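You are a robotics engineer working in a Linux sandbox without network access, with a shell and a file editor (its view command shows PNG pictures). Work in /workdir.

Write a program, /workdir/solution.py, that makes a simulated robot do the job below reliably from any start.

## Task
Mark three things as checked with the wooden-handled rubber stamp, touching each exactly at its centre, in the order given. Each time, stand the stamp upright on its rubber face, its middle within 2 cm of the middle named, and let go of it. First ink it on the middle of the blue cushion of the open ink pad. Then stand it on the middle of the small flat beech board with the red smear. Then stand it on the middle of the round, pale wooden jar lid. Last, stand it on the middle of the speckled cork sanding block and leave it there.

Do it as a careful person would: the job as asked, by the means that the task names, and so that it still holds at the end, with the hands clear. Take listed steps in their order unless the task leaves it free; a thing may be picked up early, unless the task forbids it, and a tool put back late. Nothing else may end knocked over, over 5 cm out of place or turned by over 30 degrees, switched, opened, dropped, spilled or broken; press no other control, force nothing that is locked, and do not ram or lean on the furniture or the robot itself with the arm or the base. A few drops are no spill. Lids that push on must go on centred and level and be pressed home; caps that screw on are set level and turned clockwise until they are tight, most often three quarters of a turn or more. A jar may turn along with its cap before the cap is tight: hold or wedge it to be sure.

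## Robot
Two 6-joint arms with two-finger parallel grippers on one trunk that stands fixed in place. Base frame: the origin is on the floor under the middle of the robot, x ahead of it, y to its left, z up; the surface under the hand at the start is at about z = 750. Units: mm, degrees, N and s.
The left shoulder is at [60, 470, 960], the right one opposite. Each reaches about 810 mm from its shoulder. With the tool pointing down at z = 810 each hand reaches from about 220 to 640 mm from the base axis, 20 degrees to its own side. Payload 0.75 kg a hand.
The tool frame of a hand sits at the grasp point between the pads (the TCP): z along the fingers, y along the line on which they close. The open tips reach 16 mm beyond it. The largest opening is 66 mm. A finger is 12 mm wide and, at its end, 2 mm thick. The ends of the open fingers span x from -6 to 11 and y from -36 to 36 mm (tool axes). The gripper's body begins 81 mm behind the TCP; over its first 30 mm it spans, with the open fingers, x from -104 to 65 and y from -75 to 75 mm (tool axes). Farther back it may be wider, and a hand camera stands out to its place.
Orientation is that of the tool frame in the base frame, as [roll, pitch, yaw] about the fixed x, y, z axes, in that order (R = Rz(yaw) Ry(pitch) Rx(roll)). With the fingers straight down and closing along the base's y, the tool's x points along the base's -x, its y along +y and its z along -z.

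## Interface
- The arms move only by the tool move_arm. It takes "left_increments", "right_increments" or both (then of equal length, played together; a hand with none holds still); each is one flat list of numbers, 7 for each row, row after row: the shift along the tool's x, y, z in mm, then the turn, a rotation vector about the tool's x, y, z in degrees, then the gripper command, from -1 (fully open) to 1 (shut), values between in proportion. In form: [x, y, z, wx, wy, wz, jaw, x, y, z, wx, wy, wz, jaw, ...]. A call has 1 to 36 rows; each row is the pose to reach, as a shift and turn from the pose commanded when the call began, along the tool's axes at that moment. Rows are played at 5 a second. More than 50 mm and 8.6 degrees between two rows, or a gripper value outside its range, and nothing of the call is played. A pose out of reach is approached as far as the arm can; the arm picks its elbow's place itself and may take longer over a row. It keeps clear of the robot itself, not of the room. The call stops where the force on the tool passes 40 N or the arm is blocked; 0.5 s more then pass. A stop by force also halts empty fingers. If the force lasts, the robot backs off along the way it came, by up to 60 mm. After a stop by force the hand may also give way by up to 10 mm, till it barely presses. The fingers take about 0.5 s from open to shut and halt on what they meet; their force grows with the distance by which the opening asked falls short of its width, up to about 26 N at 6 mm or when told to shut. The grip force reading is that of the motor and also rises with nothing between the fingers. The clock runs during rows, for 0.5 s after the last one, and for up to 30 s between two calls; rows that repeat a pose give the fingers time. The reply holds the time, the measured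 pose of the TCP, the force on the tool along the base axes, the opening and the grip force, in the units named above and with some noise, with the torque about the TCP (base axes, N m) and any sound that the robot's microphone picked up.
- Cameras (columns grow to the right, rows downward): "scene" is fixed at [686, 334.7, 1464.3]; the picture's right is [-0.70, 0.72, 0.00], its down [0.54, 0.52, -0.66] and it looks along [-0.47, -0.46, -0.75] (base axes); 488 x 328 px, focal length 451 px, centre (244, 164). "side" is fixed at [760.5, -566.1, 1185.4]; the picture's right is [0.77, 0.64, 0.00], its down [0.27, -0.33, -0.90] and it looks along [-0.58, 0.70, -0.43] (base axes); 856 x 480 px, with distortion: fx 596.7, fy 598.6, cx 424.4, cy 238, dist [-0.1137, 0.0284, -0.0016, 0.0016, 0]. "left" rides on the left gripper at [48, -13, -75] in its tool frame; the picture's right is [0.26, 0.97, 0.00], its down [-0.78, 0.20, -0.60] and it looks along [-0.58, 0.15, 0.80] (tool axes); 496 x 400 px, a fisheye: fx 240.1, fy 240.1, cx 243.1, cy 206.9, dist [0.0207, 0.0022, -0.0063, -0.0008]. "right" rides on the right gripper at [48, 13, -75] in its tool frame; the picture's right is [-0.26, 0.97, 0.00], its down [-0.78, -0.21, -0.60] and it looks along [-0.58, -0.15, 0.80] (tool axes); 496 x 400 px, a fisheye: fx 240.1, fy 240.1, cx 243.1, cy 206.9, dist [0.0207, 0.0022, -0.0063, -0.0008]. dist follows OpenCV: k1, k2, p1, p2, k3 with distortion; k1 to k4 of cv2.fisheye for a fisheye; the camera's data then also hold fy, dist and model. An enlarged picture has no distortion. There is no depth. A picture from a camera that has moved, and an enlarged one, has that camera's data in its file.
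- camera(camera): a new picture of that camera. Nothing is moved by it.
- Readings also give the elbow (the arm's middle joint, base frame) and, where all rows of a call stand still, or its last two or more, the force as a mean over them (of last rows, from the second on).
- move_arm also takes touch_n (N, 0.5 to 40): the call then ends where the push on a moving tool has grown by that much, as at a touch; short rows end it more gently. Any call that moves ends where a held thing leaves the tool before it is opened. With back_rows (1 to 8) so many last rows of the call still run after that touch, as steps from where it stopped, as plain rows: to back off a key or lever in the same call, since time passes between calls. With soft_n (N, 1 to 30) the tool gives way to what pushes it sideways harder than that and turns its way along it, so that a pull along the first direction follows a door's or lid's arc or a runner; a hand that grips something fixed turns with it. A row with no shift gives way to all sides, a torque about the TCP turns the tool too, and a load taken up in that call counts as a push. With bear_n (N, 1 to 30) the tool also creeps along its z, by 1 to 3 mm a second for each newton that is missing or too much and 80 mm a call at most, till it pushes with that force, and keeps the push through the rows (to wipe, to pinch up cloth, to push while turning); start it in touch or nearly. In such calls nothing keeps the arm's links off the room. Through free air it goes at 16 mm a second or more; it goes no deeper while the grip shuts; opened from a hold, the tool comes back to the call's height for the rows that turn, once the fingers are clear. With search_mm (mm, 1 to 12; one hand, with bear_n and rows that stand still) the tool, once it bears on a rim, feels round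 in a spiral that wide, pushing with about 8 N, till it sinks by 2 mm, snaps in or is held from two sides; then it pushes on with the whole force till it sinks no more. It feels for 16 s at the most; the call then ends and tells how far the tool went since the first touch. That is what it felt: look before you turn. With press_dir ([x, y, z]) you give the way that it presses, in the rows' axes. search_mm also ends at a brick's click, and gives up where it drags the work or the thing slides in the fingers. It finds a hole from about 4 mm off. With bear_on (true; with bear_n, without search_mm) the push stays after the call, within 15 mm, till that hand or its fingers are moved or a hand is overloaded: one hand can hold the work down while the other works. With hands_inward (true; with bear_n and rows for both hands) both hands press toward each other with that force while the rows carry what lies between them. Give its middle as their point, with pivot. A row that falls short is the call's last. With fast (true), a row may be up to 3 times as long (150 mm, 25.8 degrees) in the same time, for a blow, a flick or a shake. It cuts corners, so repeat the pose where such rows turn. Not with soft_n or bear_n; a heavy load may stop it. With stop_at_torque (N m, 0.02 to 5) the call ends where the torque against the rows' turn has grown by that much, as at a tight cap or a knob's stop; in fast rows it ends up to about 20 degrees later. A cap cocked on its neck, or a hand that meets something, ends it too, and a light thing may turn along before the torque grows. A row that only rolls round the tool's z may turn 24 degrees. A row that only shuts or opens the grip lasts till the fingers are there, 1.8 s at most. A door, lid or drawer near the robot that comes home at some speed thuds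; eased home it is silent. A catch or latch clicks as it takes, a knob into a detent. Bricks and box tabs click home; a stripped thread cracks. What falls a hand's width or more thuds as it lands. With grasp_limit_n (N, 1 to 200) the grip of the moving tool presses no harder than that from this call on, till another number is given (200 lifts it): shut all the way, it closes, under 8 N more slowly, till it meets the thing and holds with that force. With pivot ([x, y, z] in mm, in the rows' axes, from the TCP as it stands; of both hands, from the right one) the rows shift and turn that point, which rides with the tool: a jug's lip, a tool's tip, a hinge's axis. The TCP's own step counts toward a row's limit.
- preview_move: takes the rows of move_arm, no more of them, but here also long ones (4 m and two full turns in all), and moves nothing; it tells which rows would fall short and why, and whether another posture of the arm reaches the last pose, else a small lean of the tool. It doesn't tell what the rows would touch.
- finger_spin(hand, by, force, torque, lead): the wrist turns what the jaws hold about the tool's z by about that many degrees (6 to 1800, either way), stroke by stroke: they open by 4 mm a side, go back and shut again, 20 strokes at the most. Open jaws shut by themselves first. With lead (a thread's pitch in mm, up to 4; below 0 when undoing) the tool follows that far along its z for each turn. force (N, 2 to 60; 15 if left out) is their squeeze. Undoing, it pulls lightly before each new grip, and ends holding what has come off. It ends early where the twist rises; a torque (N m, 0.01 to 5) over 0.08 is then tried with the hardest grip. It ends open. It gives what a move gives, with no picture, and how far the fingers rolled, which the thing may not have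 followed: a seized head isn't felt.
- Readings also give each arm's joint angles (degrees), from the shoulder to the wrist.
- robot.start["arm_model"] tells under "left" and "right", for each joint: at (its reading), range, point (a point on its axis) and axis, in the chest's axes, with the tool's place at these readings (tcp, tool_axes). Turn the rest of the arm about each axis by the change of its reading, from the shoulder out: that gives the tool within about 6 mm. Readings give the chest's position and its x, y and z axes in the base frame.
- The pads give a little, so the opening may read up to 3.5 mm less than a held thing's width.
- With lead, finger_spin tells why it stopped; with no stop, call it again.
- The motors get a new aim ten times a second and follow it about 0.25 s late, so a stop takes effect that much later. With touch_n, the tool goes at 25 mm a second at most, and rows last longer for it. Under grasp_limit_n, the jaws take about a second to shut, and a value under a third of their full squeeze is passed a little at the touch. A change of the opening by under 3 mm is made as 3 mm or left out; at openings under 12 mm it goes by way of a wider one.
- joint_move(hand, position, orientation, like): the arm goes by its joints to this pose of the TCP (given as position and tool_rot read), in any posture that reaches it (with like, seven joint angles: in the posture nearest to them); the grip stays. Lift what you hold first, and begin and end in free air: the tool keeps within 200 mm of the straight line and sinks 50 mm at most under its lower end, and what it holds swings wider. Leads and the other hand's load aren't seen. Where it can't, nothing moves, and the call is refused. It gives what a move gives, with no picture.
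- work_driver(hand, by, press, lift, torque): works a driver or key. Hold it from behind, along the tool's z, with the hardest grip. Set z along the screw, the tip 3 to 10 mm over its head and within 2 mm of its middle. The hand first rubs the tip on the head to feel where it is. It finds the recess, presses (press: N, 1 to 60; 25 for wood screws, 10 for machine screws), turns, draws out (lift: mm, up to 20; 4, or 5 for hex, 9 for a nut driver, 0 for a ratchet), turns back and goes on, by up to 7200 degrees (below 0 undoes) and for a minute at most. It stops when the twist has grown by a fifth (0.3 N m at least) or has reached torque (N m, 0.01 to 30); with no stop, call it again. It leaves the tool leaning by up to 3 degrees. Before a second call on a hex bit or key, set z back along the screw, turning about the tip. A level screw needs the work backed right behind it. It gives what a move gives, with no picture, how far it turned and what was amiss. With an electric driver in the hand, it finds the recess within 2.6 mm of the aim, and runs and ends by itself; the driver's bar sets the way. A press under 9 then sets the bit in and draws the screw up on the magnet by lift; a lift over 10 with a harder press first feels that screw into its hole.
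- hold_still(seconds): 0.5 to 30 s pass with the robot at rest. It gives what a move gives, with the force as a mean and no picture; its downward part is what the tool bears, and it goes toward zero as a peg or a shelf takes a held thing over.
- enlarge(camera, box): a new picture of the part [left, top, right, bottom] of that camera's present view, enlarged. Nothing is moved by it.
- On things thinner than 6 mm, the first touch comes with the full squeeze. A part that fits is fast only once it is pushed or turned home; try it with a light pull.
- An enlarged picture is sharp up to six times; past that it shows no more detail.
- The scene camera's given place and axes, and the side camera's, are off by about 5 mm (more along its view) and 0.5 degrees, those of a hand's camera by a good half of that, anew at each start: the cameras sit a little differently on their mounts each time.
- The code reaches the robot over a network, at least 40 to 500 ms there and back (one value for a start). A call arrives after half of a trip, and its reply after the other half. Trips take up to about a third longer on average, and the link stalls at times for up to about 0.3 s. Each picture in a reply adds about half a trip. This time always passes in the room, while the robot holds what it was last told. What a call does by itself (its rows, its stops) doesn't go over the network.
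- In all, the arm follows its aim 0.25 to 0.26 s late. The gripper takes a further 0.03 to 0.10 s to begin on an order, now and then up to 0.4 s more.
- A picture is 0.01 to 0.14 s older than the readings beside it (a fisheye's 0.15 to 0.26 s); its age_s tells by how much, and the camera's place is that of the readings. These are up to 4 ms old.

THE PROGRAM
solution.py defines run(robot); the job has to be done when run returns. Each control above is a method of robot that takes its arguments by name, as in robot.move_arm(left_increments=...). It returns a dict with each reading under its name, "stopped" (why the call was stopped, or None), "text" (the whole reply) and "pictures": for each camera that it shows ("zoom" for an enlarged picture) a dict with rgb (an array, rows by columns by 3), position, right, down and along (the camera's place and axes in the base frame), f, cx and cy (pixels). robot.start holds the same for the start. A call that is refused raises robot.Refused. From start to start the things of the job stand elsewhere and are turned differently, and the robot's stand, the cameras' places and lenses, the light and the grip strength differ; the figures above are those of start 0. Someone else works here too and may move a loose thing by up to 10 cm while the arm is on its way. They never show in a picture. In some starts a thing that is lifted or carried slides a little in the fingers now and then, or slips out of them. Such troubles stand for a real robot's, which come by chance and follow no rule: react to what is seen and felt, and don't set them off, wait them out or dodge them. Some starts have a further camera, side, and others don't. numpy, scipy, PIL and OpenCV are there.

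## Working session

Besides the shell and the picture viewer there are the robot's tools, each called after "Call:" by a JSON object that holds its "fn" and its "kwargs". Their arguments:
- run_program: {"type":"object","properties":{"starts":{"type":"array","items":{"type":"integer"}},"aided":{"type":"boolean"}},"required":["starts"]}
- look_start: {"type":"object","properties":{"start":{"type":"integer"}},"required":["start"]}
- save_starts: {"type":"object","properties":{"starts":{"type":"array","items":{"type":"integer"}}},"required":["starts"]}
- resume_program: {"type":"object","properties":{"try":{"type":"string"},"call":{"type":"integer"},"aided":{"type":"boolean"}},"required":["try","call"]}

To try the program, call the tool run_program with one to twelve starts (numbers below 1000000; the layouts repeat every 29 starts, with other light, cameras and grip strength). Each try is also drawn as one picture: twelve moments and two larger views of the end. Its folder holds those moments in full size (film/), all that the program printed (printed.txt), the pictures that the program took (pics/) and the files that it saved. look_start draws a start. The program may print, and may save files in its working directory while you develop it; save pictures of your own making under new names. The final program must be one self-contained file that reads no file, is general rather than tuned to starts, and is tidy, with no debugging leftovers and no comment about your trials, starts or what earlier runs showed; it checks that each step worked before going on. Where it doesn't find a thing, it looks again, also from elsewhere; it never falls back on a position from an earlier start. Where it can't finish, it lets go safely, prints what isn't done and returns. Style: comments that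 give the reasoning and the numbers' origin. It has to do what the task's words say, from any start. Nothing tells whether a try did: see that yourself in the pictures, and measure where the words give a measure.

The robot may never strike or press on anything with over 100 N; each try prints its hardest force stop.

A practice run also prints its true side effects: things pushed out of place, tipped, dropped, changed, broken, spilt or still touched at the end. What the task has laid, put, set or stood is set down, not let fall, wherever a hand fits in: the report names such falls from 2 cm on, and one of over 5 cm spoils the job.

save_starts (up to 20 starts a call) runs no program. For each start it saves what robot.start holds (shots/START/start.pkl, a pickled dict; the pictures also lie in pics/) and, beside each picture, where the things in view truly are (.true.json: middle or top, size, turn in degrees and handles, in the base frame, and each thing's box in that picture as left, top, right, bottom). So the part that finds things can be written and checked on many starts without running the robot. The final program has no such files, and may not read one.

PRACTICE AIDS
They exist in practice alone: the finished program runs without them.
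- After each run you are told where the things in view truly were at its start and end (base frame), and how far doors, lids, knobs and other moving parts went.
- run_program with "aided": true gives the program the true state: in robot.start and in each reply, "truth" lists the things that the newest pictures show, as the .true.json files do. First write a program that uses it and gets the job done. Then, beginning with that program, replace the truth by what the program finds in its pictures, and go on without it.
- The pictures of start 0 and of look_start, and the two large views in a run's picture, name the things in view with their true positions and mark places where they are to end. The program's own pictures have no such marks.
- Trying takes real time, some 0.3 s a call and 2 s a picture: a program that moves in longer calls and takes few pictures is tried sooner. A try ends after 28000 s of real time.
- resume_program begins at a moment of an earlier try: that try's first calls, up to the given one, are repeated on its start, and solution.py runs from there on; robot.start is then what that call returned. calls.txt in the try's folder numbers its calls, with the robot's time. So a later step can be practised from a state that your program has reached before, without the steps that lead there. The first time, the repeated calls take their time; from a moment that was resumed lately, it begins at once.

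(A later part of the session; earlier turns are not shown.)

View /workdir/runs/012_start104/film.png

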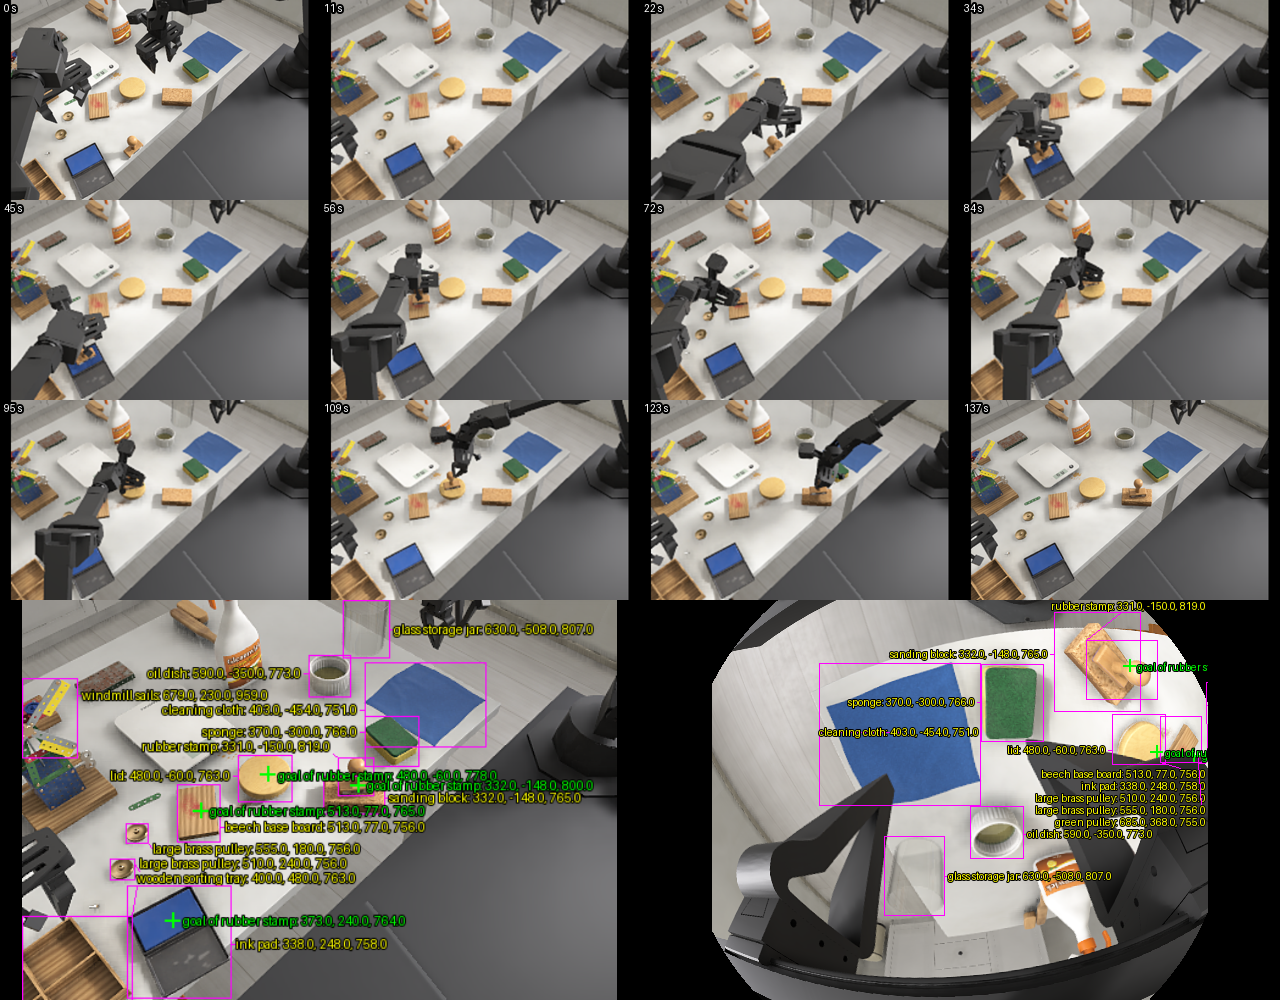

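```bash
cd /workdir; wc -l dev/main.py dev/hook.py; sed -n 1,420p dev/main.py
```

```text
  822 dev/main.py
   71 dev/hook.py
  893 total
import cv2
import numpy as np
from scipy.spatial.transform import Rotation as Rot

UP = np.array([0.0, 0.0, 1.0])
LEVEL = np.eye(3)
TABLE = 750.0
BENCH = np.array([[190.0, -390.0], [690.0, 390.0]])
OPEN, SHUT = -1.0, 1.0


class Setback(Exception):
    pass


def unit(v):
    return v / np.maximum(np.linalg.norm(v, axis=-1, keepdims=True), 1e-9)


def ramp(value, zero, one):
    return np.clip((value - zero) / (one - zero), 0.0, 1.0)


def wrap(angle, period):
    return (angle + period / 2) % period - period / 2


def turn(vector):
    return Rot.from_rotvec(vector, degrees=True).as_matrix()


def lattice(*ticks):
    return np.stack(np.meshgrid(*ticks, indexing="ij"), axis=-1).reshape(-1, len(ticks))


def slab(length, width, low, high):
    corners = np.array([[1, 1], [-1, 1], [-1, -1], [1, -1]]) * [length / 2, width / 2]
    return np.array([[[x, y, z] for x, y in corners] for z in (low, high)])


def lathe(profile, sides):
    angles = np.arange(sides) * 2 * np.pi / sides
    return np.array([[[r * np.cos(a), r * np.sin(a), z] for a in angles] for z, r in profile])


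class Shape:
    def __init__(self, name, parts, height, face, yaw_step=10, colour="wood", balls=(), labelled=False):
        self.name, self.parts, self.height, self.face = name, parts, height, face
        self.yaw_step, self.colour, self.balls = yaw_step, colour, balls
        pieces = []
        for rings in parts:
            around, rise = np.roll(rings, -1, axis=1) - rings, rings[1:] - rings[:-1]
            sides = unit(np.cross(around[:-1], rise))
            if labelled and rings is parts[0]:
                sides[0, ::2] = unit(0.05 * sides[0, ::2] - UP)
            cap = np.broadcast_to(UP, sides[:1].shape)
            faces = np.concatenate([-cap if rings is parts[0] else sides[:1], sides, cap])
            for edges in (rings, around, faces[:-1], faces[1:]), (rings[:-1], rise, np.roll(sides, 1, axis=1), sides):
                for begin, run, one, other in zip(*(e.reshape(-1, 3) for e in edges)):
                    count = int(np.ceil(np.linalg.norm(run) / 7))
                    pieces += [(begin + run * (i + 0.5) / count, run / count, one, other) for i in range(count)]
        self.edges = np.array(pieces).transpose(1, 0, 2)

    def outline(self, eye):
        points, runs, one, other = self.edges
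        sight = unit(points - eye)
        facing = np.sort([(sight * one).sum(1), (sight * other).sum(1)], axis=0)
        rim = facing[0] * facing[1] < 0
        if self.balls:
            rim |= (facing[1] < -0.15) & (np.abs((one * other).sum(1)) < 0.3) & (np.maximum(one[:, 2], other[:, 2]) > 0.99)
        points, across = points[rim], np.cross(sight[rim], runs[rim])
        normals = unit(across) * np.sign((across * (one + other)[rim]).sum(1))[:, None]
        lengths = np.linalg.norm(across, axis=1)
        keep, beside = lengths > 0.7, points + 1.5 * normals - eye
        for z, radius in self.balls:
            depth = unit(beside) @ (z * UP - eye)
            keep &= (((z * UP - eye) ** 2).sum() - depth ** 2 > radius ** 2) | (depth > np.linalg.norm(beside, axis=1))
        return points[keep], normals[keep], lengths[keep]


KNOB = 61.0
HANDLE = [(z - KNOB, r) for z, r in ((26, 7), (34, 7), (44, 10), (53, 14), (60, 15.5), (67, 14), (73, 9.5), (77, 3))]
STAMP = Shape("stamp", [slab(61, 28, 3.5 - KNOB, 17 - KNOB), lathe(HANDLE, 16)], KNOB,
              np.r_[lattice([-6, 0, 6], [-6, 0, 6], [-8, 2]), lattice([-22, -15, 15, 22], [-5, 0, 5], [18 - KNOB])], 15,
              balls=[(-39, 7)] + HANDLE[:5], labelled=True)
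BULB = Shape("knob", [lathe(HANDLE[2:], 16)], KNOB, None)
CUSHION = Shape("blue cushion", [slab(102, 64, -0.5, 0)], 14, lattice(range(-40, 41, 4), range(-24, 25, 4), [0]), colour="blue")
BOARD = Shape("beech board", [slab(109, 69, -12, 0)], 12, lattice(range(-44, 45, 2), range(-26, 27, 2), [0]))
LID = Shape("jar lid", [lathe([(-15, 50), (-2, 50), (0, 48)], 48)], 25, lathe([(0, r) for r in (20, 30, 40)], 48).reshape(-1, 3), 180)
BLOCK = Shape("cork block", [slab(108, 60, -30, 0)], 30, lattice(range(-44, 45, 2), range(-22, 23, 2), [0]))
TARGETS = [CUSHION, BOARD, LID, BLOCK]
YAW_SLACK = {CUSHION: 10, BOARD: np.inf, LID: np.inf, BLOCK: 60}
STANDING = (30, 30, 0.5, 0.3, 0.3, 20)
SHARE = 0.36
GRIPPED = (1.5, 1.5, 1.5, 1, 1, 3)


class Thing:
    def __init__(self, shape, position, axes, slack=STANDING):
        self.shape, self.position, self.axes, self.slack = shape, np.array(position, float), axes, slack
        self.score = self.seen = self.spread = 0.0

    @property
    def yaw(self):
        return np.degrees(np.arctan2(self.axes[1, 0], self.axes[0, 0]))

    @property
    def foot(self):
        return self.place(-self.shape.height * UP)

    def turned_from(self, other):
        return 0.0 if self.shape is LID else abs(wrap(self.yaw - other.yaw, 180))

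    def covers(self, point):
        return np.all(np.abs((point - self.position) @ self.axes)[:2] < self.shape.parts[0].max(axis=(0, 1))[:2])

    def place(self, points):
        return points @ self.axes.T + self.position

    def outline(self, view):
        points, normals, lengths = self.shape.outline((view.eye - self.position) @ self.axes)
        return self.place(points), normals @ self.axes.T, lengths


class View:
    def __init__(self, picture, arm=None):
        self.picture = picture
        self.given = np.array(picture["position"]), np.array([picture[k] for k in ("right", "down", "along")])
        self.pivot, self.read_axes = (arm.position, arm.axes) if arm else (self.given[0], LEVEL)
        self.doubt = np.array([3.0, 3.0, 4.0] if arm else [0.5, 0.5, 5.0])
        self.correct(np.zeros(3))
        rgb = cv2.GaussianBlur(picture["rgb"].astype(np.float32), (0, 0), 0.8)
        high, low = rgb.max(axis=2), rgb.min(axis=2)
        grey = rgb[(high > 70) & (high < 250) & (low > 0.82 * high)]
        if len(grey) > 500:
            rgb = np.where((low > 245)[..., None], rgb, rgb / np.median(grey / grey.mean(axis=1, keepdims=True), axis=0))
        red, green, blue = cv2.split(rgb)
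        warm = (red - blue) / (red + blue + 20)
        self.yellow = (2 * green - red - blue) / (red + green + blue + 30)
        light = np.log(rgb.mean(axis=2) + 15)
        self.maps = {"wood": ramp(warm, 0.03, 0.33), "blue": ramp(-warm, 0.05, 0.45)}
        self.features = cv2.medianBlur(cv2.merge([light / 0.15, warm / 0.08, self.yellow / 0.025]), 5)
        self.fine = cv2.GaussianBlur(light, (0, 0), 0.7) - cv2.GaussianBlur(light, (0, 0), 2)
        self.rough = cv2.medianBlur(np.abs(self.fine), 5)
        self.tan = (ramp(warm, 0.04, 0.15) * ramp(warm, 0.48, 0.4) * ramp(self.yellow, -0.06, -0.03)
                    * np.maximum(ramp(self.yellow, 0.05, 0.03), high > 245))
        self.open = np.ones(high.shape, np.uint8)
        if picture.get("model") == "fisheye":
            rows, columns = np.indices(high.shape)
            self.open[np.hypot(columns - picture["cx"], rows - picture["cy"]) > picture["f"]] = 0
        if arm:
            for side in (-1, 1):
                rings = [lattice(xs, side * (arm.width / 2 + np.array([0, thick])), [z]) @ arm.axes.T + arm.position
                         for z, xs, thick in ((16, (-6, 7), 3), (-40, (-20, 24), 27), (-70, (-25, 32), 45))]
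                for a, b in zip(rings, rings[1:]):
                    self.open &= 1 - self.cover(np.linspace(a, b, 8), 5)
            self.correct(arm.sag * UP)

    def correct(self, error):
        self.error = np.array(error, float)
        tilt = turn([error[0], error[1], 0])
        self.tcp, self.tool = self.pivot + error[2] * UP, tilt @ self.read_axes
        self.eye, self.axes = self.tcp + tilt @ (self.given[0] - self.pivot), self.given[1] @ tilt.T

    def pixel(self, point):
        return np.linalg.norm(point - self.eye) / self.picture["f"]

    def project(self, points):
        p = self.picture
        x, y, z = np.moveaxis((points - self.eye) @ self.axes.T, -1, 0)
        if p.get("model") == "fisheye":
            radius = np.hypot(x, y) + 1e-9
            angle = np.arctan2(radius, z)
            scale = angle * np.polyval([*p["dist"][::-1], 1], np.minimum(angle * angle, 2)) / radius
        else:
            scale = 1 / np.maximum(z, 0.01)
            if "dist" in p:
                scale = scale * np.polyval([p["dist"][1], p["dist"][0], 1], np.minimum((x * x + y * y) * scale ** 2, 1))
        return np.stack([p["cx"] + p["f"] * x * scale, p["cy"] + p.get("fy", p["f"]) * y * scale], axis=-1)

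    def cover(self, points, margin):
        mask = np.zeros_like(self.open)
        pixels = self.project(points.reshape(-1, 3))
        pixels = pixels[np.abs(pixels).max(axis=1) < 10000]
        if len(pixels):
            hull = cv2.convexHull(pixels.astype(np.int32))
            cv2.fillConvexPoly(mask, hull, 1)
            cv2.polylines(mask, [hull], True, 1, 2 * margin)
        return mask

    def clear_of(self, stamp):
        mask = self.open.copy()
        if stamp:
            for part in STAMP.parts:
                mask &= 1 - self.cover(stamp.place(part), 4)
        return mask


def sample(image, pixels):
    flat = np.ascontiguousarray(pixels.reshape(-1, pixels.shape[-2], 2), np.float32)
    how = cv2.INTER_NEAREST if image.dtype == np.uint8 else cv2.INTER_LINEAR
    return cv2.remap(image, flat, None, how).reshape(pixels.shape[:-1] + image.shape[2:])


def edge(view, shape, mask, points, steps):
    inner, outer = view.project(points - steps), view.project(points + steps)
    inside, outside = sample(view.maps[shape.colour], inner), sample(view.maps[shape.colour], outer)
    drop = np.maximum(inside - outside, 0)
    sure = ramp(drop / (inside + 0.2), 0.15, 0.5)
    if shape is STAMP:
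        middle, aside = (inner + outer) / 2, (outer - inner)[..., ::-1] * [0.5, -0.5]
        across, along = (((sample(view.features, a) - sample(view.features, b)) ** 2).sum(axis=-1)
                         for a, b in ((inner, outer), (middle - aside, middle + aside)))
        line = ramp(inside, 0.15, 0.4) * across / (across + 6 * along + 0.06)
        drop, sure = np.maximum(drop, 0.5 * line * np.tanh(np.sqrt(across))), np.maximum(sure, line)
    return drop, sure, sample(mask, inner) * sample(mask, outer)


def grade(view, thing, mask, reach, shifts=np.zeros((1, 3))):
    points, normals, lengths = thing.outline(view)
    _, sure, seen = edge(view, thing.shape, mask, points + shifts[:, None], reach * normals)
    share = seen @ lengths / lengths.sum()
    score = (sure * seen) @ lengths / lengths.sum() / np.maximum(share, 0.75 if thing.shape is STAMP else SHARE)
    if thing.shape is STAMP:
        pixels = view.project(thing.place(STAMP.face) + shifts[:, None])
        grain = 0.011 * max(1.0, view.pixel(thing.position) / 0.8)
        seen = sample(mask, pixels)
        plain = sample(view.tan, pixels) * ramp(sample(view.rough, pixels), 2 * grain, grain)
        score = score * ramp((plain * seen).sum(axis=1) / np.maximum(seen.sum(axis=1), len(STAMP.face) / 2), 0.0, 0.75)
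    return score, share


def surface(view, thing, mask):
    if thing.shape is STAMP:
        return 1.0
    points = thing.place(thing.shape.face)
    points = points[sample(mask, view.project(points)[None])[0] > 0]
    if len(points) < 0.08 * len(thing.shape.face):
        return 0.0
    pixels = view.project(points)[None]
    coloured = ramp(np.mean(sample(view.maps[thing.shape.colour], pixels) > 0.15), 0.6, 0.9)
    rough, yellow = np.median(sample(view.rough, pixels)), sample(view.yellow, pixels)
    if thing.shape is CUSHION:
        return coloured * ramp(rough, 0.03, 0.02)
    if thing.shape is LID:
        return coloured * ramp(rough, 0.015, 0.01) * ramp(np.median(yellow), 0.0, 0.025)
    lengthwise = unit(view.project(points + thing.axes[:, 0]) - pixels)
    along, across = (np.median(np.abs(sample(view.fine, pixels + step) - sample(view.fine, pixels - step))) + 1e-6
                     for step in (lengthwise, lengthwise[..., ::-1] * [1, -1]))
    smear = np.mean(yellow < np.median(yellow) - 0.03)
    if thing.shape is BOARD:
        hidden = 1 - len(points) / len(BOARD.face)
        return coloured * ramp(along / across, 0.75, 0.55) * ramp(smear + 0.2 * hidden, 0.0, 0.06)
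    return coloured * ramp(abs(np.log(along / across)), 0.7, 0.4) * ramp(rough, 0.005, 0.009) * ramp(smear, 0.1, 0.04)


def search(view, model, mask, radius):
    shape = model.shape
    pitch, tile, reach = (3.0, 12, 2.5) if shape is STAMP else (5.0, 10, 5.0)
    ticks = pitch * np.arange(-(radius // pitch), radius // pitch + 1)
    grid = (model.position + lattice(ticks, ticks, [0])).reshape(len(ticks), -1, 3)
    pixels = view.project(grid)
    likely = (sample(cv2.blur(view.maps[shape.colour], (9, 9)), pixels) > 0.25) | (sample(view.open - mask, pixels) > 0)
    likely &= np.all((grid[..., :2] > BENCH[0]) & (grid[..., :2] < BENCH[1]), axis=-1)
    scores, yaws = np.zeros(likely.shape), np.zeros(likely.shape)
    for i, j in lattice(*[range(0, len(ticks), tile)] * 2):
        rows, columns = np.nonzero(likely[i:i + tile, j:j + tile])
        if len(rows):
            at = rows + i, columns + j
            middle = grid[at].mean(axis=0)
            for yaw in np.arange(0, 180 if model.axes[2, 2] > 0.99 else 360, shape.yaw_step):
                score, _ = grade(view, Thing(shape, middle, turn(yaw * UP) @ model.axes), mask, reach, grid[at] - middle)
                yaws[at] = np.where(score > scores[at], yaw, yaws[at])
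                scores[at] = np.maximum(score, scores[at])
    found = []
    while len(found) < 4 and scores.max() > 0.25:
        at = np.unravel_index(scores.argmax(), scores.shape)
        found.append(Thing(shape, grid[at], turn(yaws[at] * UP) @ model.axes, model.slack))
        scores[np.linalg.norm(grid - grid[at], axis=2) < 4 * pitch] = 0
    return found


def fit(view, things, masks, first_span=9.0):
    first, prior = [(t.position, t.axes) for t in things], view.error
    doubt = np.concatenate([view.doubt, [0.5]] + [t.slack for t in things])
    state = np.zeros(len(doubt))
    for span in np.minimum([9, 7, 5, 4, 3, 2.5, 2, 2], first_span):
        normal, right = np.diag(doubt ** -2.0), -state / doubt ** 2
        offsets = np.linspace(-span, span, 25)
        for k, (thing, mask) in enumerate(zip(things, masks)):
            points, normals, lengths = thing.outline(view)
            pixel = view.pixel(thing.position)
            reach = max(1.0, 1.5 * pixel)
            line = points[:, None] + (offsets + state[3] * pixel)[:, None] * normals[:, None]
            drop, sure, seen = edge(view, thing.shape, mask, line, reach * normals[:, None])
            pull = (drop * seen) ** 3 * np.exp(-0.5 * (offsets / span) ** 2)
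            pull *= np.abs(offsets - offsets[pull.argmax(axis=1), None]) <= 1.5 * reach
            miss = pull @ offsets / (pull.sum(axis=1) + 1e-9)
            weights = lengths / 7 * (sure * seen).max(axis=1) * seen[:, 12] / ((1 + (2 * miss / span) ** 2) * (1 + pixel)) ** 2
            slopes = np.zeros((len(points), len(state)))
            slopes[:, :2] = -np.radians(np.cross(points - view.tcp, normals))[:, :2]
            slopes[:, 2], slopes[:, 3] = -normals[:, 2], pixel
            slopes[:, 4 + 6 * k:10 + 6 * k] = np.c_[normals, np.radians(np.cross(points - thing.position, normals))]
            normal += slopes.T @ (weights[:, None] * slopes)
            right += slopes.T @ (weights * miss)
        state += np.linalg.solve(normal, right)
        view.correct(prior + state[:3])
        for thing, (position, axes), change in zip(things, first, state[4:].reshape(-1, 6)):
            thing.position, thing.axes = position + change[:3], turn(change[3:]) @ axes
    for k, (thing, mask) in enumerate(zip(things, masks)):
        (thing.score,), (thing.seen,) = grade(view, thing, mask, max(1.3, 2 * view.pixel(thing.position)))
        thing.spread = np.linalg.eigvalsh(normal[4 + 6 * k:, 4 + 6 * k:][:2, :2])[0] ** -0.5


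def matches(view, model, radius, stamp=None, expected=False):
    mask, before, found = view.clear_of(stamp), view.error, []
    for thing in search(view, model, mask, radius):
        fit(view, [thing], [mask])
        unmoved = expected and np.linalg.norm(thing.position - model.position) < 25 and thing.turned_from(model) < 12
        thing.score *= max(surface(view, thing, mask), 0.8 * unmoved)
        found.append((thing, view.error))
        view.correct(before)
    return sorted(found, key=lambda match: -match[0].score)


def locate(view, model, radius, stamp=None, expected=True):
    for thing, error in matches(view, model, radius, stamp, expected)[:1]:
        if thing.score > (0.44 if model.shape is STAMP else 0.65):
            view.correct(error)
            return thing
    return None


def in_fingers(view, gripped):
    error = view.error
    knob = Thing(BULB, gripped.position, gripped.axes, (3, 3, 3, 0.1, 0.1, 0.1))
    fit(view, [knob], [np.ones_like(view.open)])
    place = (knob.position - view.tcp) @ view.tool
    view.correct(error)
    position, ahead = view.tcp + view.tool @ place, unit(np.cross(view.tool[:, 1], UP))
    mask = view.open | view.cover(Thing(BULB, position, gripped.axes).place(BULB.parts[0]), 6)
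    tries = []
    for swing, tip in lattice(range(-33, 34, 3), range(-15, 16, 3)):
        stamp = Thing(STAMP, position, turn(swing * view.tool[:, 1] + tip * ahead) @ gripped.axes, GRIPPED)
        points, normals, lengths = stamp.outline(view)
        _, sure, seen = edge(view, STAMP, mask, points[None], 2 * normals)
        tilt = np.hypot(swing, tip)
        tries.append((((sure - 0.4) * seen)[0] @ lengths - 0.7 * tilt - 8 * (tilt > 0), stamp))
    stamp = max(tries, key=lambda t: t[0])[1]
    fit(view, [stamp], [mask], first_span=3)
    hold = (stamp.position - view.tcp) @ view.tool, view.tool.T @ stamp.axes
    view.correct(error)
    return hold if stamp.score > 0.5 else None


def tool_axes(azimuth, lean):
    return Rot.from_euler("ZY", [azimuth, -lean], degrees=True).as_matrix() @ np.diag([-1.0, 1.0, -1.0])


def pointing(azimuth, lean):
    azimuth, lean = np.broadcast_arrays(np.radians(azimuth), np.radians(lean))
    return np.stack([np.cos(azimuth) * np.sin(lean), np.sin(azimuth) * np.sin(lean), -np.cos(lean)], axis=-1)


class Chain:
    def __init__(self, start, side):
        model = start["arm_model"][side]
        origin, axes = np.array(start["chest position"]), np.array(start["chest axes"]).T
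        self.used = [i for i, a in enumerate(model["axis"]) if np.linalg.norm(a) > 0.5]
        self.at = np.array(model["at"])[self.used]
        self.points = np.array(model["point"])[self.used] @ axes.T + origin
        self.axes = unit(np.array(model["axis"])[self.used] @ axes.T)
        self.tcp = axes @ np.array(model["tcp"]) + origin
        self.tool = Rot.from_matrix(axes @ np.array(model["tool_axes"]).T).as_matrix()
        self.shoulder, elbow, wrist = self.points[1], self.points[2], self.points[4]
        self.span = np.linalg.norm(elbow - self.shoulder) + np.linalg.norm(wrist - elbow)
        self.hand = np.linalg.norm(self.tcp - wrist)

    def forward(self, joints):
        rotation, shift, points, axes = LEVEL, np.zeros(3), [], []
        for step, point, axis in zip(turn(self.axes * (joints - self.at)[:, None]), self.points, self.axes):
            points.append(rotation @ point + shift)
            axes.append(rotation @ axis)
            shift = shift + rotation @ (point - step @ point)
            rotation = rotation @ step
        tcp, axes = rotation @ self.tcp + shift, np.array(axes)
        return tcp, rotation @ self.tool, np.vstack([np.cross(axes, tcp - np.array(points)).T, axes.T])

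    def inverse(self, position, axes, guess):
        joints = np.array(guess, float)
        for _ in range(25):
            tcp, tool, jacobian = self.forward(joints)
            error = np.r_[position - tcp, Rot.from_matrix(axes @ tool.T).as_rotvec()]
            step = np.degrees(np.linalg.lstsq(jacobian, error, rcond=None)[0])
            joints += step / max(1.0, np.abs(step).max() / 15)
            if np.abs(step).max() < 0.005:
                return joints
        return None

    def bearing(self, position):
        return np.degrees(np.arctan2(*(position - self.shoulder)[1::-1]))

    def awkwardness(self, position, azimuth, lean):
        x, y, z = np.moveaxis(position - self.hand * pointing(azimuth, lean) - self.shoulder, -1, 0)
        stretch = np.sqrt(x * x + y * y + z * z) / self.span
        slope = np.arctan2(z, np.hypot(x, y)) - np.arccos(np.minimum(stretch, 1))
        swing, lean = np.radians(azimuth) - np.arctan2(y, x), np.radians(lean)
        under = np.sin(lean) * np.cos(swing) * np.sin(slope) + np.cos(lean) * np.cos(slope)
        aside = np.sin(lean) * np.sin(swing)
        bend = np.degrees(np.arcsin(np.minimum(np.hypot(under, aside), 1)))
        roll = np.degrees(np.abs(np.arctan2(aside, under)))

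        def over(value, free, step):
            return (np.maximum(value - free, 0) / step) ** 2

        return (over(stretch, 0.87, 0.04) + over(stretch, 0.96, 0.002) + over(-stretch, -0.42, 0.03) + over(-bend, -30, 5)
                + over(roll, 70, 15) + (np.degrees(swing) / 90) ** 2 + over(np.abs(azimuth), 80, 10))

    def plan(self, source, goal, twist, slack, leans=None, firsts=None):
        swings = np.arange(-90, 91, 5.0)
```

```bash
cd /workdir; sed -n 420,1000p dev/main.py
```

```text
        swings = np.arange(-90, 91, 5.0)
        lean, first, last = lattice(np.arange(0, 61, 5.0) if leans is None else leans,
                                    self.bearing(source) + swings if firsts is None else firsts, self.bearing(goal) + swings).T
        way = [self.awkwardness(source + s * (goal - source) + 25 * UP, first + s * (last - first), lean) for s in np.linspace(0, 1, 5)]
        approach = self.awkwardness(source - 100 * pointing(first, lean), first, lean)
        cost = (np.max(way + [approach], axis=0) + 0.5 * (way[0] + way[-1]) + (lean / 22) ** 2
                + (wrap(last - first - twist, 180) / slack) ** 2)
        best = cost.argmin()
        return cost[best], lean[best], first[best], last[best]


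class Arm:
    def __init__(self, robot, side):
        self.robot, self.side = robot, side
        self.chain = Chain(robot.start, side)
        self.home = np.array([340.0, 380.0 * np.sign(self.chain.shoulder[1]), 1000.0])
        self.read(robot.start)
        self.command = self.position, self.axes
        self.jaw, self.sag, self.midline = OPEN, 0.0, 0.0
        self.lag, self.lead = np.zeros((2, 6)), np.zeros(6)
        self.note_attitude()

    def read(self, reply):
        self.position = np.array(reply[self.side + "_position"])
        self.axes = Rot.from_euler("xyz", reply[self.side + "_tool_rot"], degrees=True).as_matrix()
        self.width = reply[self.side + "_grip_width"]
        angles = np.array(reply[self.side + "_joint angles"])[self.chain.used]
        joints = self.chain.inverse(self.position, self.axes, angles)
        self.joints = angles if joints is None else joints

    def note_attitude(self):
        self.azimuth = np.degrees(np.arctan2(-self.axes[0, 1], self.axes[1, 1]))
        self.lean = np.degrees(np.arctan2(self.axes[:, 2] @ pointing(self.azimuth, 90), -self.axes[2, 2]))

    def play(self, poses):
        path = [self.command]
        for position, axes in poses:
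            begin, before = path[-1]
            spin = Rot.from_matrix(axes @ before.T).as_rotvec(degrees=True)
            count = int(max(np.linalg.norm(position - begin) / 45, np.linalg.norm(spin) / 8)) + 1
            path += [(begin + (position - begin) * k / count, turn(spin * k / count) @ before) for k in range(1, count + 1)]
        for first in range(1, len(path), 36):
            (origin, frame), part = path[first - 1], path[first:first + 36]
            rows = [[*((position - origin) @ frame), *Rot.from_matrix(frame.T @ axes).as_rotvec(degrees=True), self.jaw] for position, axes in part]
            reply = self.robot.move_arm(**{self.side + "_increments": np.ravel(rows).tolist()})
            self.read(reply)
            self.command = part[-1]
            if reply["stopped"]:
                self.lead = self.lag.mean(axis=0)
                self.command = self.chain.forward(self.joints + self.lead)[:2]
                self.note_attitude()
                raise Setback(f"the {self.side} arm was stopped: {reply['stopped']}")

    def move(self, position, azimuth=None, lean=None, step=20.0, learn=True):
        begin = np.r_[self.position, self.azimuth, self.lean]
        end = np.r_[position, self.azimuth if azimuth is None else azimuth, self.lean if lean is None else lean]
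        count = int(max(np.linalg.norm((end - begin)[:3]) / step, np.linalg.norm((end - begin)[3:]) / 5)) + 1
        joints = anchor = self.joints
        way, lead, poses = np.zeros(6), self.lead, []
        for pose in np.linspace(begin, end, count + 1)[1:]:
            joints = self.chain.inverse(pose[:3], tool_axes(*pose[3:]), joints)
            if joints is None:
                raise Setback(f"the {self.side} arm can't reach {np.round(pose[:3])}")
            moving = np.abs(joints - anchor) > 0.08
            way, anchor = np.where(moving, np.sign(joints - anchor), way), np.where(moving, joints, anchor)
            lead = np.where(way > 0, self.lag[1], np.where(way < 0, self.lag[0], lead))
            poses.append(self.chain.forward(joints + lead)[:2])
        before = self.joints
        self.azimuth, self.lean, self.lead = end[3], end[4], lead
        self.play(poses + poses[-1:])
        if learn:
            for j in np.flatnonzero((way != 0) & (np.maximum(np.abs(self.joints - before), np.abs(self.joints - joints)) > 0.15)):
                self.lag[int(way[j] > 0), j] = joints[j] + lead[j] - self.joints[j]

    def settle(self, position, azimuth=None, lean=None, step=20.0, tolerance=2.0):
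        for _ in range(4):
            self.move(position, azimuth, lean, step)
            if np.linalg.norm(self.position - position) < tolerance:
                break

    def grip(self, jaw):
        self.jaw = jaw
        self.play([self.command] * 3)

    def rise(self, height):
        if self.position[2] < height - 10:
            climb = height - self.position[2]
            self.move(self.position + climb * (UP - 0.3 * pointing(self.chain.bearing(self.position), 90)), step=25)

    def park(self):
        if np.linalg.norm(self.position - self.home) > 50:
            self.rise(940)
            self.move(self.home, 0, 0, step=35)

    def look_at(self, spot):
        azimuth, lean = lattice(self.chain.bearing(spot) + np.arange(-40, 41, 10.0), np.arange(0, 46, 5.0)).T
        places = spot - 220 * pointing(azimuth, lean)
        best = (self.chain.awkwardness(places, azimuth, lean) + (lean / 22) ** 2).argmin()
        self.rise(920)
        self.move(places[best], azimuth[best], lean[best], step=35)

    def touch_down(self, gap):
        floor = self.position[2] - gap
        if gap > 9:
            self.move(self.position - (gap - 8) * UP, step=5, learn=False)
        stalls = 0
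        for _ in range(20):
            height, (position, axes) = self.position[2], self.command
            self.play([(position - 3 * UP, axes)] * 2)
            stalls = stalls + 1 if height - self.position[2] < 0.7 else 0
            if stalls >= (1 if height < floor + 3 else 2):
                return True
            if self.position[2] < floor - 9:
                break
        return False

    @property
    def holding(self):
        return self.jaw == SHUT and 18 < self.width < 36


LOOKS = [("left", 390, 150), ("right", 390, -130), ("left", 380, 0), ("scene",), ("side",), ("right", 380, 20), ("left", 520, 60),
         ("right", 520, -100), ("left", 300, 150), ("right", 300, -150), ("left", 430, 280), ("right", 430, -280)]
DEPTH = 4.0


class Job:
    def __init__(self, robot):
        self.robot = robot
        self.arms = {side: Arm(robot, side) for side in ("left", "right")}
        self.fixed = [camera for camera in ("scene", "side") if camera in robot.start["pictures"]]
        self.known = {}
        self.arm = self.arms["left"]
        self.hold = self.grasp = self.source = None

    def use(self, arm):
        for other in self.arms.values():
            if other is not arm:
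                other.park()
        self.arm = arm

    def view(self, camera):
        return View(self.robot.camera(camera=camera)["pictures"][camera], self.arms.get(camera))

    def close_up(self, camera, view, spot):
        size = np.array(view.open.shape[::-1])
        half = np.minimum(0.275 / view.pixel(spot), 0.5) * size
        middle = np.clip(view.project(spot), half, size - half)
        box = np.round(np.r_[middle - half, middle + half]).astype(int).tolist()
        return View(self.robot.enlarge(camera=camera, box=box)["pictures"]["zoom"], self.arms.get(camera))

    def carried(self, view):
        return Thing(STAMP, view.tcp + view.tool @ self.hold[0], view.tool @ self.hold[1], GRIPPED)

    def rests(self, shape):
        rests = [(Thing(shape, np.r_[BENCH.mean(axis=0), TABLE + shape.height], LEVEL), 390)]
        if shape is STAMP and self.source is not None:
            rests += [(Thing(STAMP, self.known[s].position + KNOB * UP, LEVEL), 70) for s in TARGETS if s in self.known]
        return rests

    def scan(self, camera, shapes):
        view = self.view(camera)

        def blocker(picture):
            return self.carried(picture) if self.hold and camera == self.arm.side else None

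        for shape in shapes:
            hints = [thing for model, radius in self.rests(shape) for thing, _ in matches(view, model, radius, blocker(view))
                     if thing.score > (0.4 if shape is STAMP else 0.6) and (camera in self.fixed or view.pixel(thing.position) < 1.9)]
            if shape is STAMP:
                hints = [hint for hint in hints if not any(t.covers(hint.foot) and hint.foot[2] < t.position[2] - 5
                                                           for s, t in self.known.items() if s is not STAMP)]
            for hint in sorted(hints, key=lambda thing: -thing.score)[:3]:
                close = self.close_up(camera, view, hint.position)
                thing = locate(close, hint, 30, blocker(close), expected=False)
                if thing and thing.score * min(1, thing.seen / 0.7) > (0.55 if shape is STAMP else 0.75):
                    self.known[shape] = thing
                    break

    def find(self, shapes):
        for camera, *spot in LOOKS:
            missing = [shape for shape in shapes if shape not in self.known]
            if not missing:
                return
            if spot:
                self.use(self.arms[camera])
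                self.arm.look_at(np.r_[spot, TABLE])
                self.scan(camera, missing)
            elif camera in self.fixed:
                self.use(None)
                self.scan(camera, missing)
        missing = [shape.name for shape in shapes if shape not in self.known]
        if missing:
            raise Setback("can't find the " + " or the ".join(missing))

    def plan(self, arm, shape, **fixed):
        stamp, target = self.known[STAMP], self.known[shape]
        return arm.chain.plan(stamp.position, target.position + KNOB * UP, target.yaw - stamp.yaw, YAW_SLACK[shape], **fixed)

    def spot_stamp(self, radius):
        view = self.view(self.arm.side)
        stamp = locate(view, self.known.pop(STAMP), radius)
        if not stamp:
            self.arm.move(self.arm.position - 60 * self.arm.axes[:, 2])
            self.scan(self.arm.side, [STAMP])
            raise Setback("the stamp isn't where it was")
        self.known[STAMP], self.arm.sag = stamp, view.error[2]
        return view, stamp

    def approach(self, shape):
        for _ in range(3):
            plans = {arm: self.plan(arm, shape) for arm in self.arms.values()}
            arm = min(plans, key=lambda a: plans[a][0] + (a is not self.arm))
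            _, lean, azimuth, _ = plans[arm]
            self.use(arm)
            knob, goal = self.known[STAMP].position, self.known[shape].position
            arm.rise(knob[2] + 80)
            arm.settle(knob - 100 * pointing(azimuth, lean), azimuth, lean, step=30, tolerance=6)
            view, stamp = self.spot_stamp(45)
            error = view.error
            target = locate(view, self.known[shape], 50, stamp)
            view.correct(error)
            if target and target.seen > 0.7 and view.pixel(target.position) < 1.5:
                self.known[shape] = target
            if self.plan(arm, shape, leans=[lean], firsts=[azimuth])[0] < self.plan(arm, shape)[0] + 2.5:
                break
        return view, stamp

    def pick(self, shape):
        view, stamp = self.approach(shape)
        arm = self.arm
        for distance in (50, -DEPTH, -DEPTH):
            shift = stamp.position - view.tcp - view.tool @ [0, arm.midline, distance]
            if np.linalg.norm(shift) > 3.5:
                arm.settle(arm.position + shift, step=12)
                view, stamp = self.spot_stamp(15)
        x, _, z = (stamp.position - view.tcp) @ view.tool
        self.source = stamp
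        self.hold = self.grasp = np.array([x, arm.midline, z]), view.tool.T @ stamp.axes
        arm.grip(SHUT)
        self.check_grip()

    def check_grip(self):
        if not self.arm.holding:
            raise Setback("the stamp isn't in the fingers")

    def look_in_hand(self):
        self.check_grip()
        view = self.view(self.arm.side)
        self.hold = self.grasp
        hold = in_fingers(view, self.carried(view))
        if hold:
            self.hold, self.arm.midline = hold, np.clip(hold[0][1], -5, 5)
        return view

    def travel(self, spot, azimuth=None):
        arm = self.arm
        azimuth = arm.azimuth if azimuth is None else azimuth
        reach = self.hold[0] - KNOB * self.hold[1][:, 2]
        foot = arm.position + arm.sag * UP + arm.axes @ reach
        way = np.linspace(foot, spot, 20)
        tops = [self.known[s].position[2] for s in TARGETS if s in self.known
                and np.linalg.norm((way - self.known[s].position)[:, :2], axis=1).min() < 125]
        height = max(tops + [TABLE + 16]) + 18
        if foot[2] < height - 4:
            arm.settle(arm.position + (height - foot[2]) * UP, step=12, tolerance=4)
        arm.settle(np.r_[spot[:2], height - arm.sag] - tool_axes(azimuth, arm.lean) @ reach, azimuth, tolerance=8)
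        self.check_grip()

    def spot_target(self, view, shape, sighted):
        last = self.known[shape]
        target = locate(view, last, 45, self.carried(view))
        if target and target.spread < 1.8:
            return target
        target = Thing(shape, last.position, last.axes)
        fit(view, [target], [view.clear_of(self.carried(view))])
        return target if sighted and target.score > 0.8 * np.clip(target.seen / SHARE, 0.35, 1) else None

    def aim(self, shape, sighted):
        arm = self.arm
        for look in range(6):
            view = self.look_in_hand()
            target = self.spot_target(view, shape, sighted or look > 0)
            if not target:
                return None
            stamp = self.carried(view)
            self.known[shape], arm.sag = target, view.error[2]
            shift = target.position - stamp.foot
            miss, gap = np.linalg.norm(shift[:2]), -shift[2]
            swing = np.degrees(np.arcsin(stamp.axes[:, 2] @ pointing(arm.azimuth, 90)))
            if abs(swing) > 10 and look < 3:
                arm.settle(arm.position + max(0, 22 - gap) * UP, lean=arm.lean + swing)
            elif miss < 3 + look and gap < 21:
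                return gap
            else:
                arm.settle(arm.position + shift + (14 if miss < 15 else max(gap, 14)) * UP, step=12)
        raise Setback(f"the stamp won't line up with the {shape.name}")

    def seek(self, shape):
        arm, last = self.arm, self.known[shape]
        ahead, outward = pointing(arm.azimuth, 90), pointing(arm.azimuth + 90, 90) * np.sign(arm.home[1])
        for back, aside in (50, 70), (50, -70), (150, 0):
            self.travel(last.position - back * ahead + aside * outward)
            view = self.view(arm.side)
            target = locate(view, last, 130, self.carried(view))
            if target and target.spread < 1.8:
                self.known[shape] = target
                return np.linalg.norm((target.position - view.tcp)[:2]) < 120
        del self.known[shape]
        for camera in self.fixed:
            if shape not in self.known:
                self.scan(camera, [shape])
        return False

    def deliver(self, shape):
        arm, sighted = self.arm, False
        for _ in range(4):
            if shape not in self.known:
                break
            self.known[STAMP] = Thing(STAMP, arm.position, arm.axes @ self.hold[1])
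            azimuth = self.plan(arm, shape, leans=[arm.lean], firsts=[arm.azimuth])[3]
            if arm.chain.awkwardness(self.known[shape].position + KNOB * UP, azimuth, arm.lean) > 25:
                break
            self.travel(self.known[shape].position, azimuth)
            gap = self.aim(shape, sighted)
            if gap is None:
                sighted = self.seek(shape)
            elif arm.touch_down(gap):
                self.check_grip()
                self.let_go(self.known[shape].position)
                return
        self.put_back()
        raise Setback(f"couldn't bring the stamp to the {shape.name} with this grip")

    def let_go(self, spot):
        arm = self.arm
        self.hold, self.known[STAMP] = None, Thing(STAMP, spot + KNOB * UP, LEVEL)
        arm.grip(OPEN)
        arm.move(arm.position - 65 * arm.axes[:, 2], step=15, learn=False)

    def put_back(self):
        arm = self.arm
        azimuth = arm.chain.plan(arm.position, self.source.position, 0, np.inf, [arm.lean], [arm.azimuth])[3]
        self.travel(self.source.foot, azimuth)
        gap = (arm.position + arm.axes @ (self.hold[0] - KNOB * self.hold[1][:, 2]))[2] + arm.sag - self.source.foot[2]
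        if not arm.touch_down(gap):
            arm.touch_down(arm.position[2] - TABLE - KNOB)
        self.let_go(self.source.foot)

    def check(self, shape):
        arm = self.arm
        for back in (0, 50):
            if back:
                arm.move(arm.position - back * arm.axes[:, 2] + 20 * UP)
            view = self.view(arm.side)
            stamp = locate(view, self.known[STAMP], 30)
            target = stamp and locate(view, self.known[shape], 40, stamp)
            if target:
                fit(view, [stamp, target], [view.open, view.clear_of(stamp)])
                self.known.update({STAMP: stamp, shape: target})
                miss = np.linalg.norm((stamp.foot - target.position)[:2])
                if miss > 14:
                    raise Setback(f"the stamp stands {miss:.0f} mm off the middle of the {shape.name}")
                return miss
        del self.known[shape if stamp else STAMP]
        raise Setback(f"can't see the stamp standing on the {shape.name}")

    def stamp(self, shape):
        for _ in range(8):
            try:
                if self.hold and not self.arm.holding:
                    self.hold = None
                    self.known.pop(STAMP, None)
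                    self.arm.grip(OPEN)
                    self.arm.rise(920)
                    self.scan(self.arm.side, [STAMP])
                if not self.hold:
                    self.find([shape, STAMP] if self.source else TARGETS + [STAMP])
                    self.pick(shape)
                self.deliver(shape)
                print(f"The stamp stands on the {shape.name}, {self.check(shape):.0f} mm from its middle.")
                return True
            except Setback as reason:
                print(f"Trying again: {reason}.")
        return False

    def finish(self):
        if self.hold and self.arm.holding:
            self.put_back()
        self.use(None)


def run(robot):
    job = Job(robot)
    to_do = list(TARGETS)
    while to_do and job.stamp(to_do[0]):
        to_do.pop(0)
    try:
        job.finish()
    except Setback as reason:
        print(f"The hands may not be clear: {reason}.")
    if to_do:
        print("Not done: standing the stamp on the " + ", the ".join(shape.name for shape in to_do) + ".")
```

```bash
cd /workdir; cat dev/hook.py; cat dev/build.sh; ls runs | tail -30
```

```text
# ---- development logging ----
import pickle as _pk, traceback as _tb, time as _time
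_f=open('trace.txt','w'); _p=print; _LOG=[]; _T={}; _now=[0]; _OUT=[]
np.set_printoptions(precision=1,suppress=True,linewidth=200)
def _t(*a): _p('%.0fs'%_now[0],*a,file=_f,flush=True)
def print(*a):
    _t('>>',*a)
    if not str(a[0]).startswith('The stamp stands'): _p(*a)
_NAMES={'ink pad':CUSHION,'beech base board':BOARD,'lid':LID,'sanding block':BLOCK,'rubber stamp':STAMP}
def _upd(r):
    _now[0]=r.get('time_s',_now[0])
    for t in r.get('truth',[]) or []:
        if t['name'] not in _NAMES or (t['name']=='ink pad' and 'top' not in t): continue
        c=np.array(t.get('top',t.get('centre')))
        if t['name'] in _T and t['name']!='rubber stamp' and np.linalg.norm(_T[t['name']]['c']-c)>3: print('TRUTH MOVED',t['name'],_T[t['name']]['c'],c)
        _T[t['name']]=dict(t,c=c)
def _true(shape):
    for n,s in _NAMES.items():
        if s is shape and n in _T:
            t=_T[n]; return np.array(t['handles'][0]) if s is STAMP else np.r_[t['c'][:2],TABLE+s.height]
class _Robot:
    def __init__(s,r): s.r=r; s.start=r.start; s.Refused=r.Refused; _upd(r.start)
    def __getattr__(s,n):
        def call(**k):
            r=getattr(s.r,n)(**k); _upd(r)
            if r.get('stopped'): _t('STOP',r['text'][:600])
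            return r
        return call
_vi=View.__init__
def _view(self,picture,arm=None):
    _vi(self,picture,arm)
    self.log=dict(pic=picture,hand=arm and dict(side=arm.side,p=arm.position,R=arm.axes,width=arm.width,sag=arm.sag),truth={k:dict(v) for k,v in _T.items()},
        tag='/'.join(f.name for f in _tb.extract_stack()[-5:-1] if f.name not in('view','stamp','_run','run','w')),found=[],time=_now[0])
    _LOG.append(self.log); _t('VIEW',len(_LOG)-1,self.log['tag'],arm and (arm.side,arm.position,round(arm.azimuth),round(arm.lean),arm.width))
View.__init__=_view
def _note(kind,view,t):
    tr=_true(t.shape)
    view.log['found'].append((kind,t.shape.name,t.position,t.axes,view.error,t.score))
    _t('   ',kind,t.shape.name,t.position,'yaw %.0f score %.2f seen %.2f spread %.1f'%(t.yaw,t.score,t.seen,t.spread),'cam',view.error,'' if tr is None else 'err %s'%(t.position-tr))
_loc=locate
def locate(view,model,radius,stamp=None,expected=True):
    t=_loc(view,model,radius,stamp,expected)
    if t: _note('locate',view,t)
    else: _t('    NOT FOUND',model.shape.name,model.position,[(round(float(m.score),2),round(float(m.seen),2)) for m,_ in matches(view,model,radius,stamp)]); view.log['found'].append(('miss',model.shape.name,model.position,model.axes,view.error,0))
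    return t
_fit=fit
def fit(view,things,masks,first_span=9):
    _fit(view,things,masks,first_span)
    if first_span<9: _note('inhand',view,things[0])
    elif _tb.extract_stack()[-2].name=='spot_target': _note('follow',view,things[0])
    if len(things)==2:
        for t in things: _note('joint',view,t)
        _t('    foot-target',things[0].foot-things[1].position,'up',things[0].axes[:,2]*57.3)
def _wrap(cls,name,after):
    f=getattr(cls,name)
    def w(self,*a,**k):
        r=f(self,*a,**k); after(self,r,*a); return r
    setattr(cls,name,w)
_wrap(Arm,'settle',lambda s,r,p,*a:_t('  settle',np.round(p),s.position-p))
_wrap(Arm,'touch_down',lambda s,r,gap:_t('  touch',r,'gap %.1f'%gap,s.position))
_wrap(Arm,'grip',lambda s,r,j:_t('  grip',j,s.width))
_wrap(Job,'look_in_hand',lambda s,r:_t('  hold',s.hold[0],(s.hold[1][:,2])*57.3,'grasp',s.grasp[0],s.grasp[1][:,2]*57.3,'true',(_true(STAMP)-s.arm.position)@s.arm.axes if 'rubber stamp' in _T else '',_T.get('rubber stamp',{}).get('tilt')))
def _placed(s,r,shape):
    _OUT.append('%.0f/%s'%(r,'%.0f'%np.linalg.norm((_true(STAMP)-_true(shape))[:2]) if 'rubber stamp' in _T else '?'))
_wrap(Job,'check',_placed)
_run=run
def run(robot):
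    try: _run(_Robot(robot))
    finally: _p('seen/true',*_OUT); _pk.dump(_LOG,open('log.pkl','wb'))
cd /workdir; cat dev/main.py dev/hook.py > solution.py; python3 -m py_compile solution.py && rm -rf __pycache__
007_start6
007_start7
007_start8
007_start9
008_start13
008_start14
008_start15
008_start16
008_start17
008_start18
009_start19
009_start20
010_start1019
010_start21
010_start22
010_start23
010_start24
010_start5077
011_start21
011_start25
011_start26
011_start27
011_start28
011_start6
012_start100
012_start101
012_start102
012_start103
012_start104
012_start105
```

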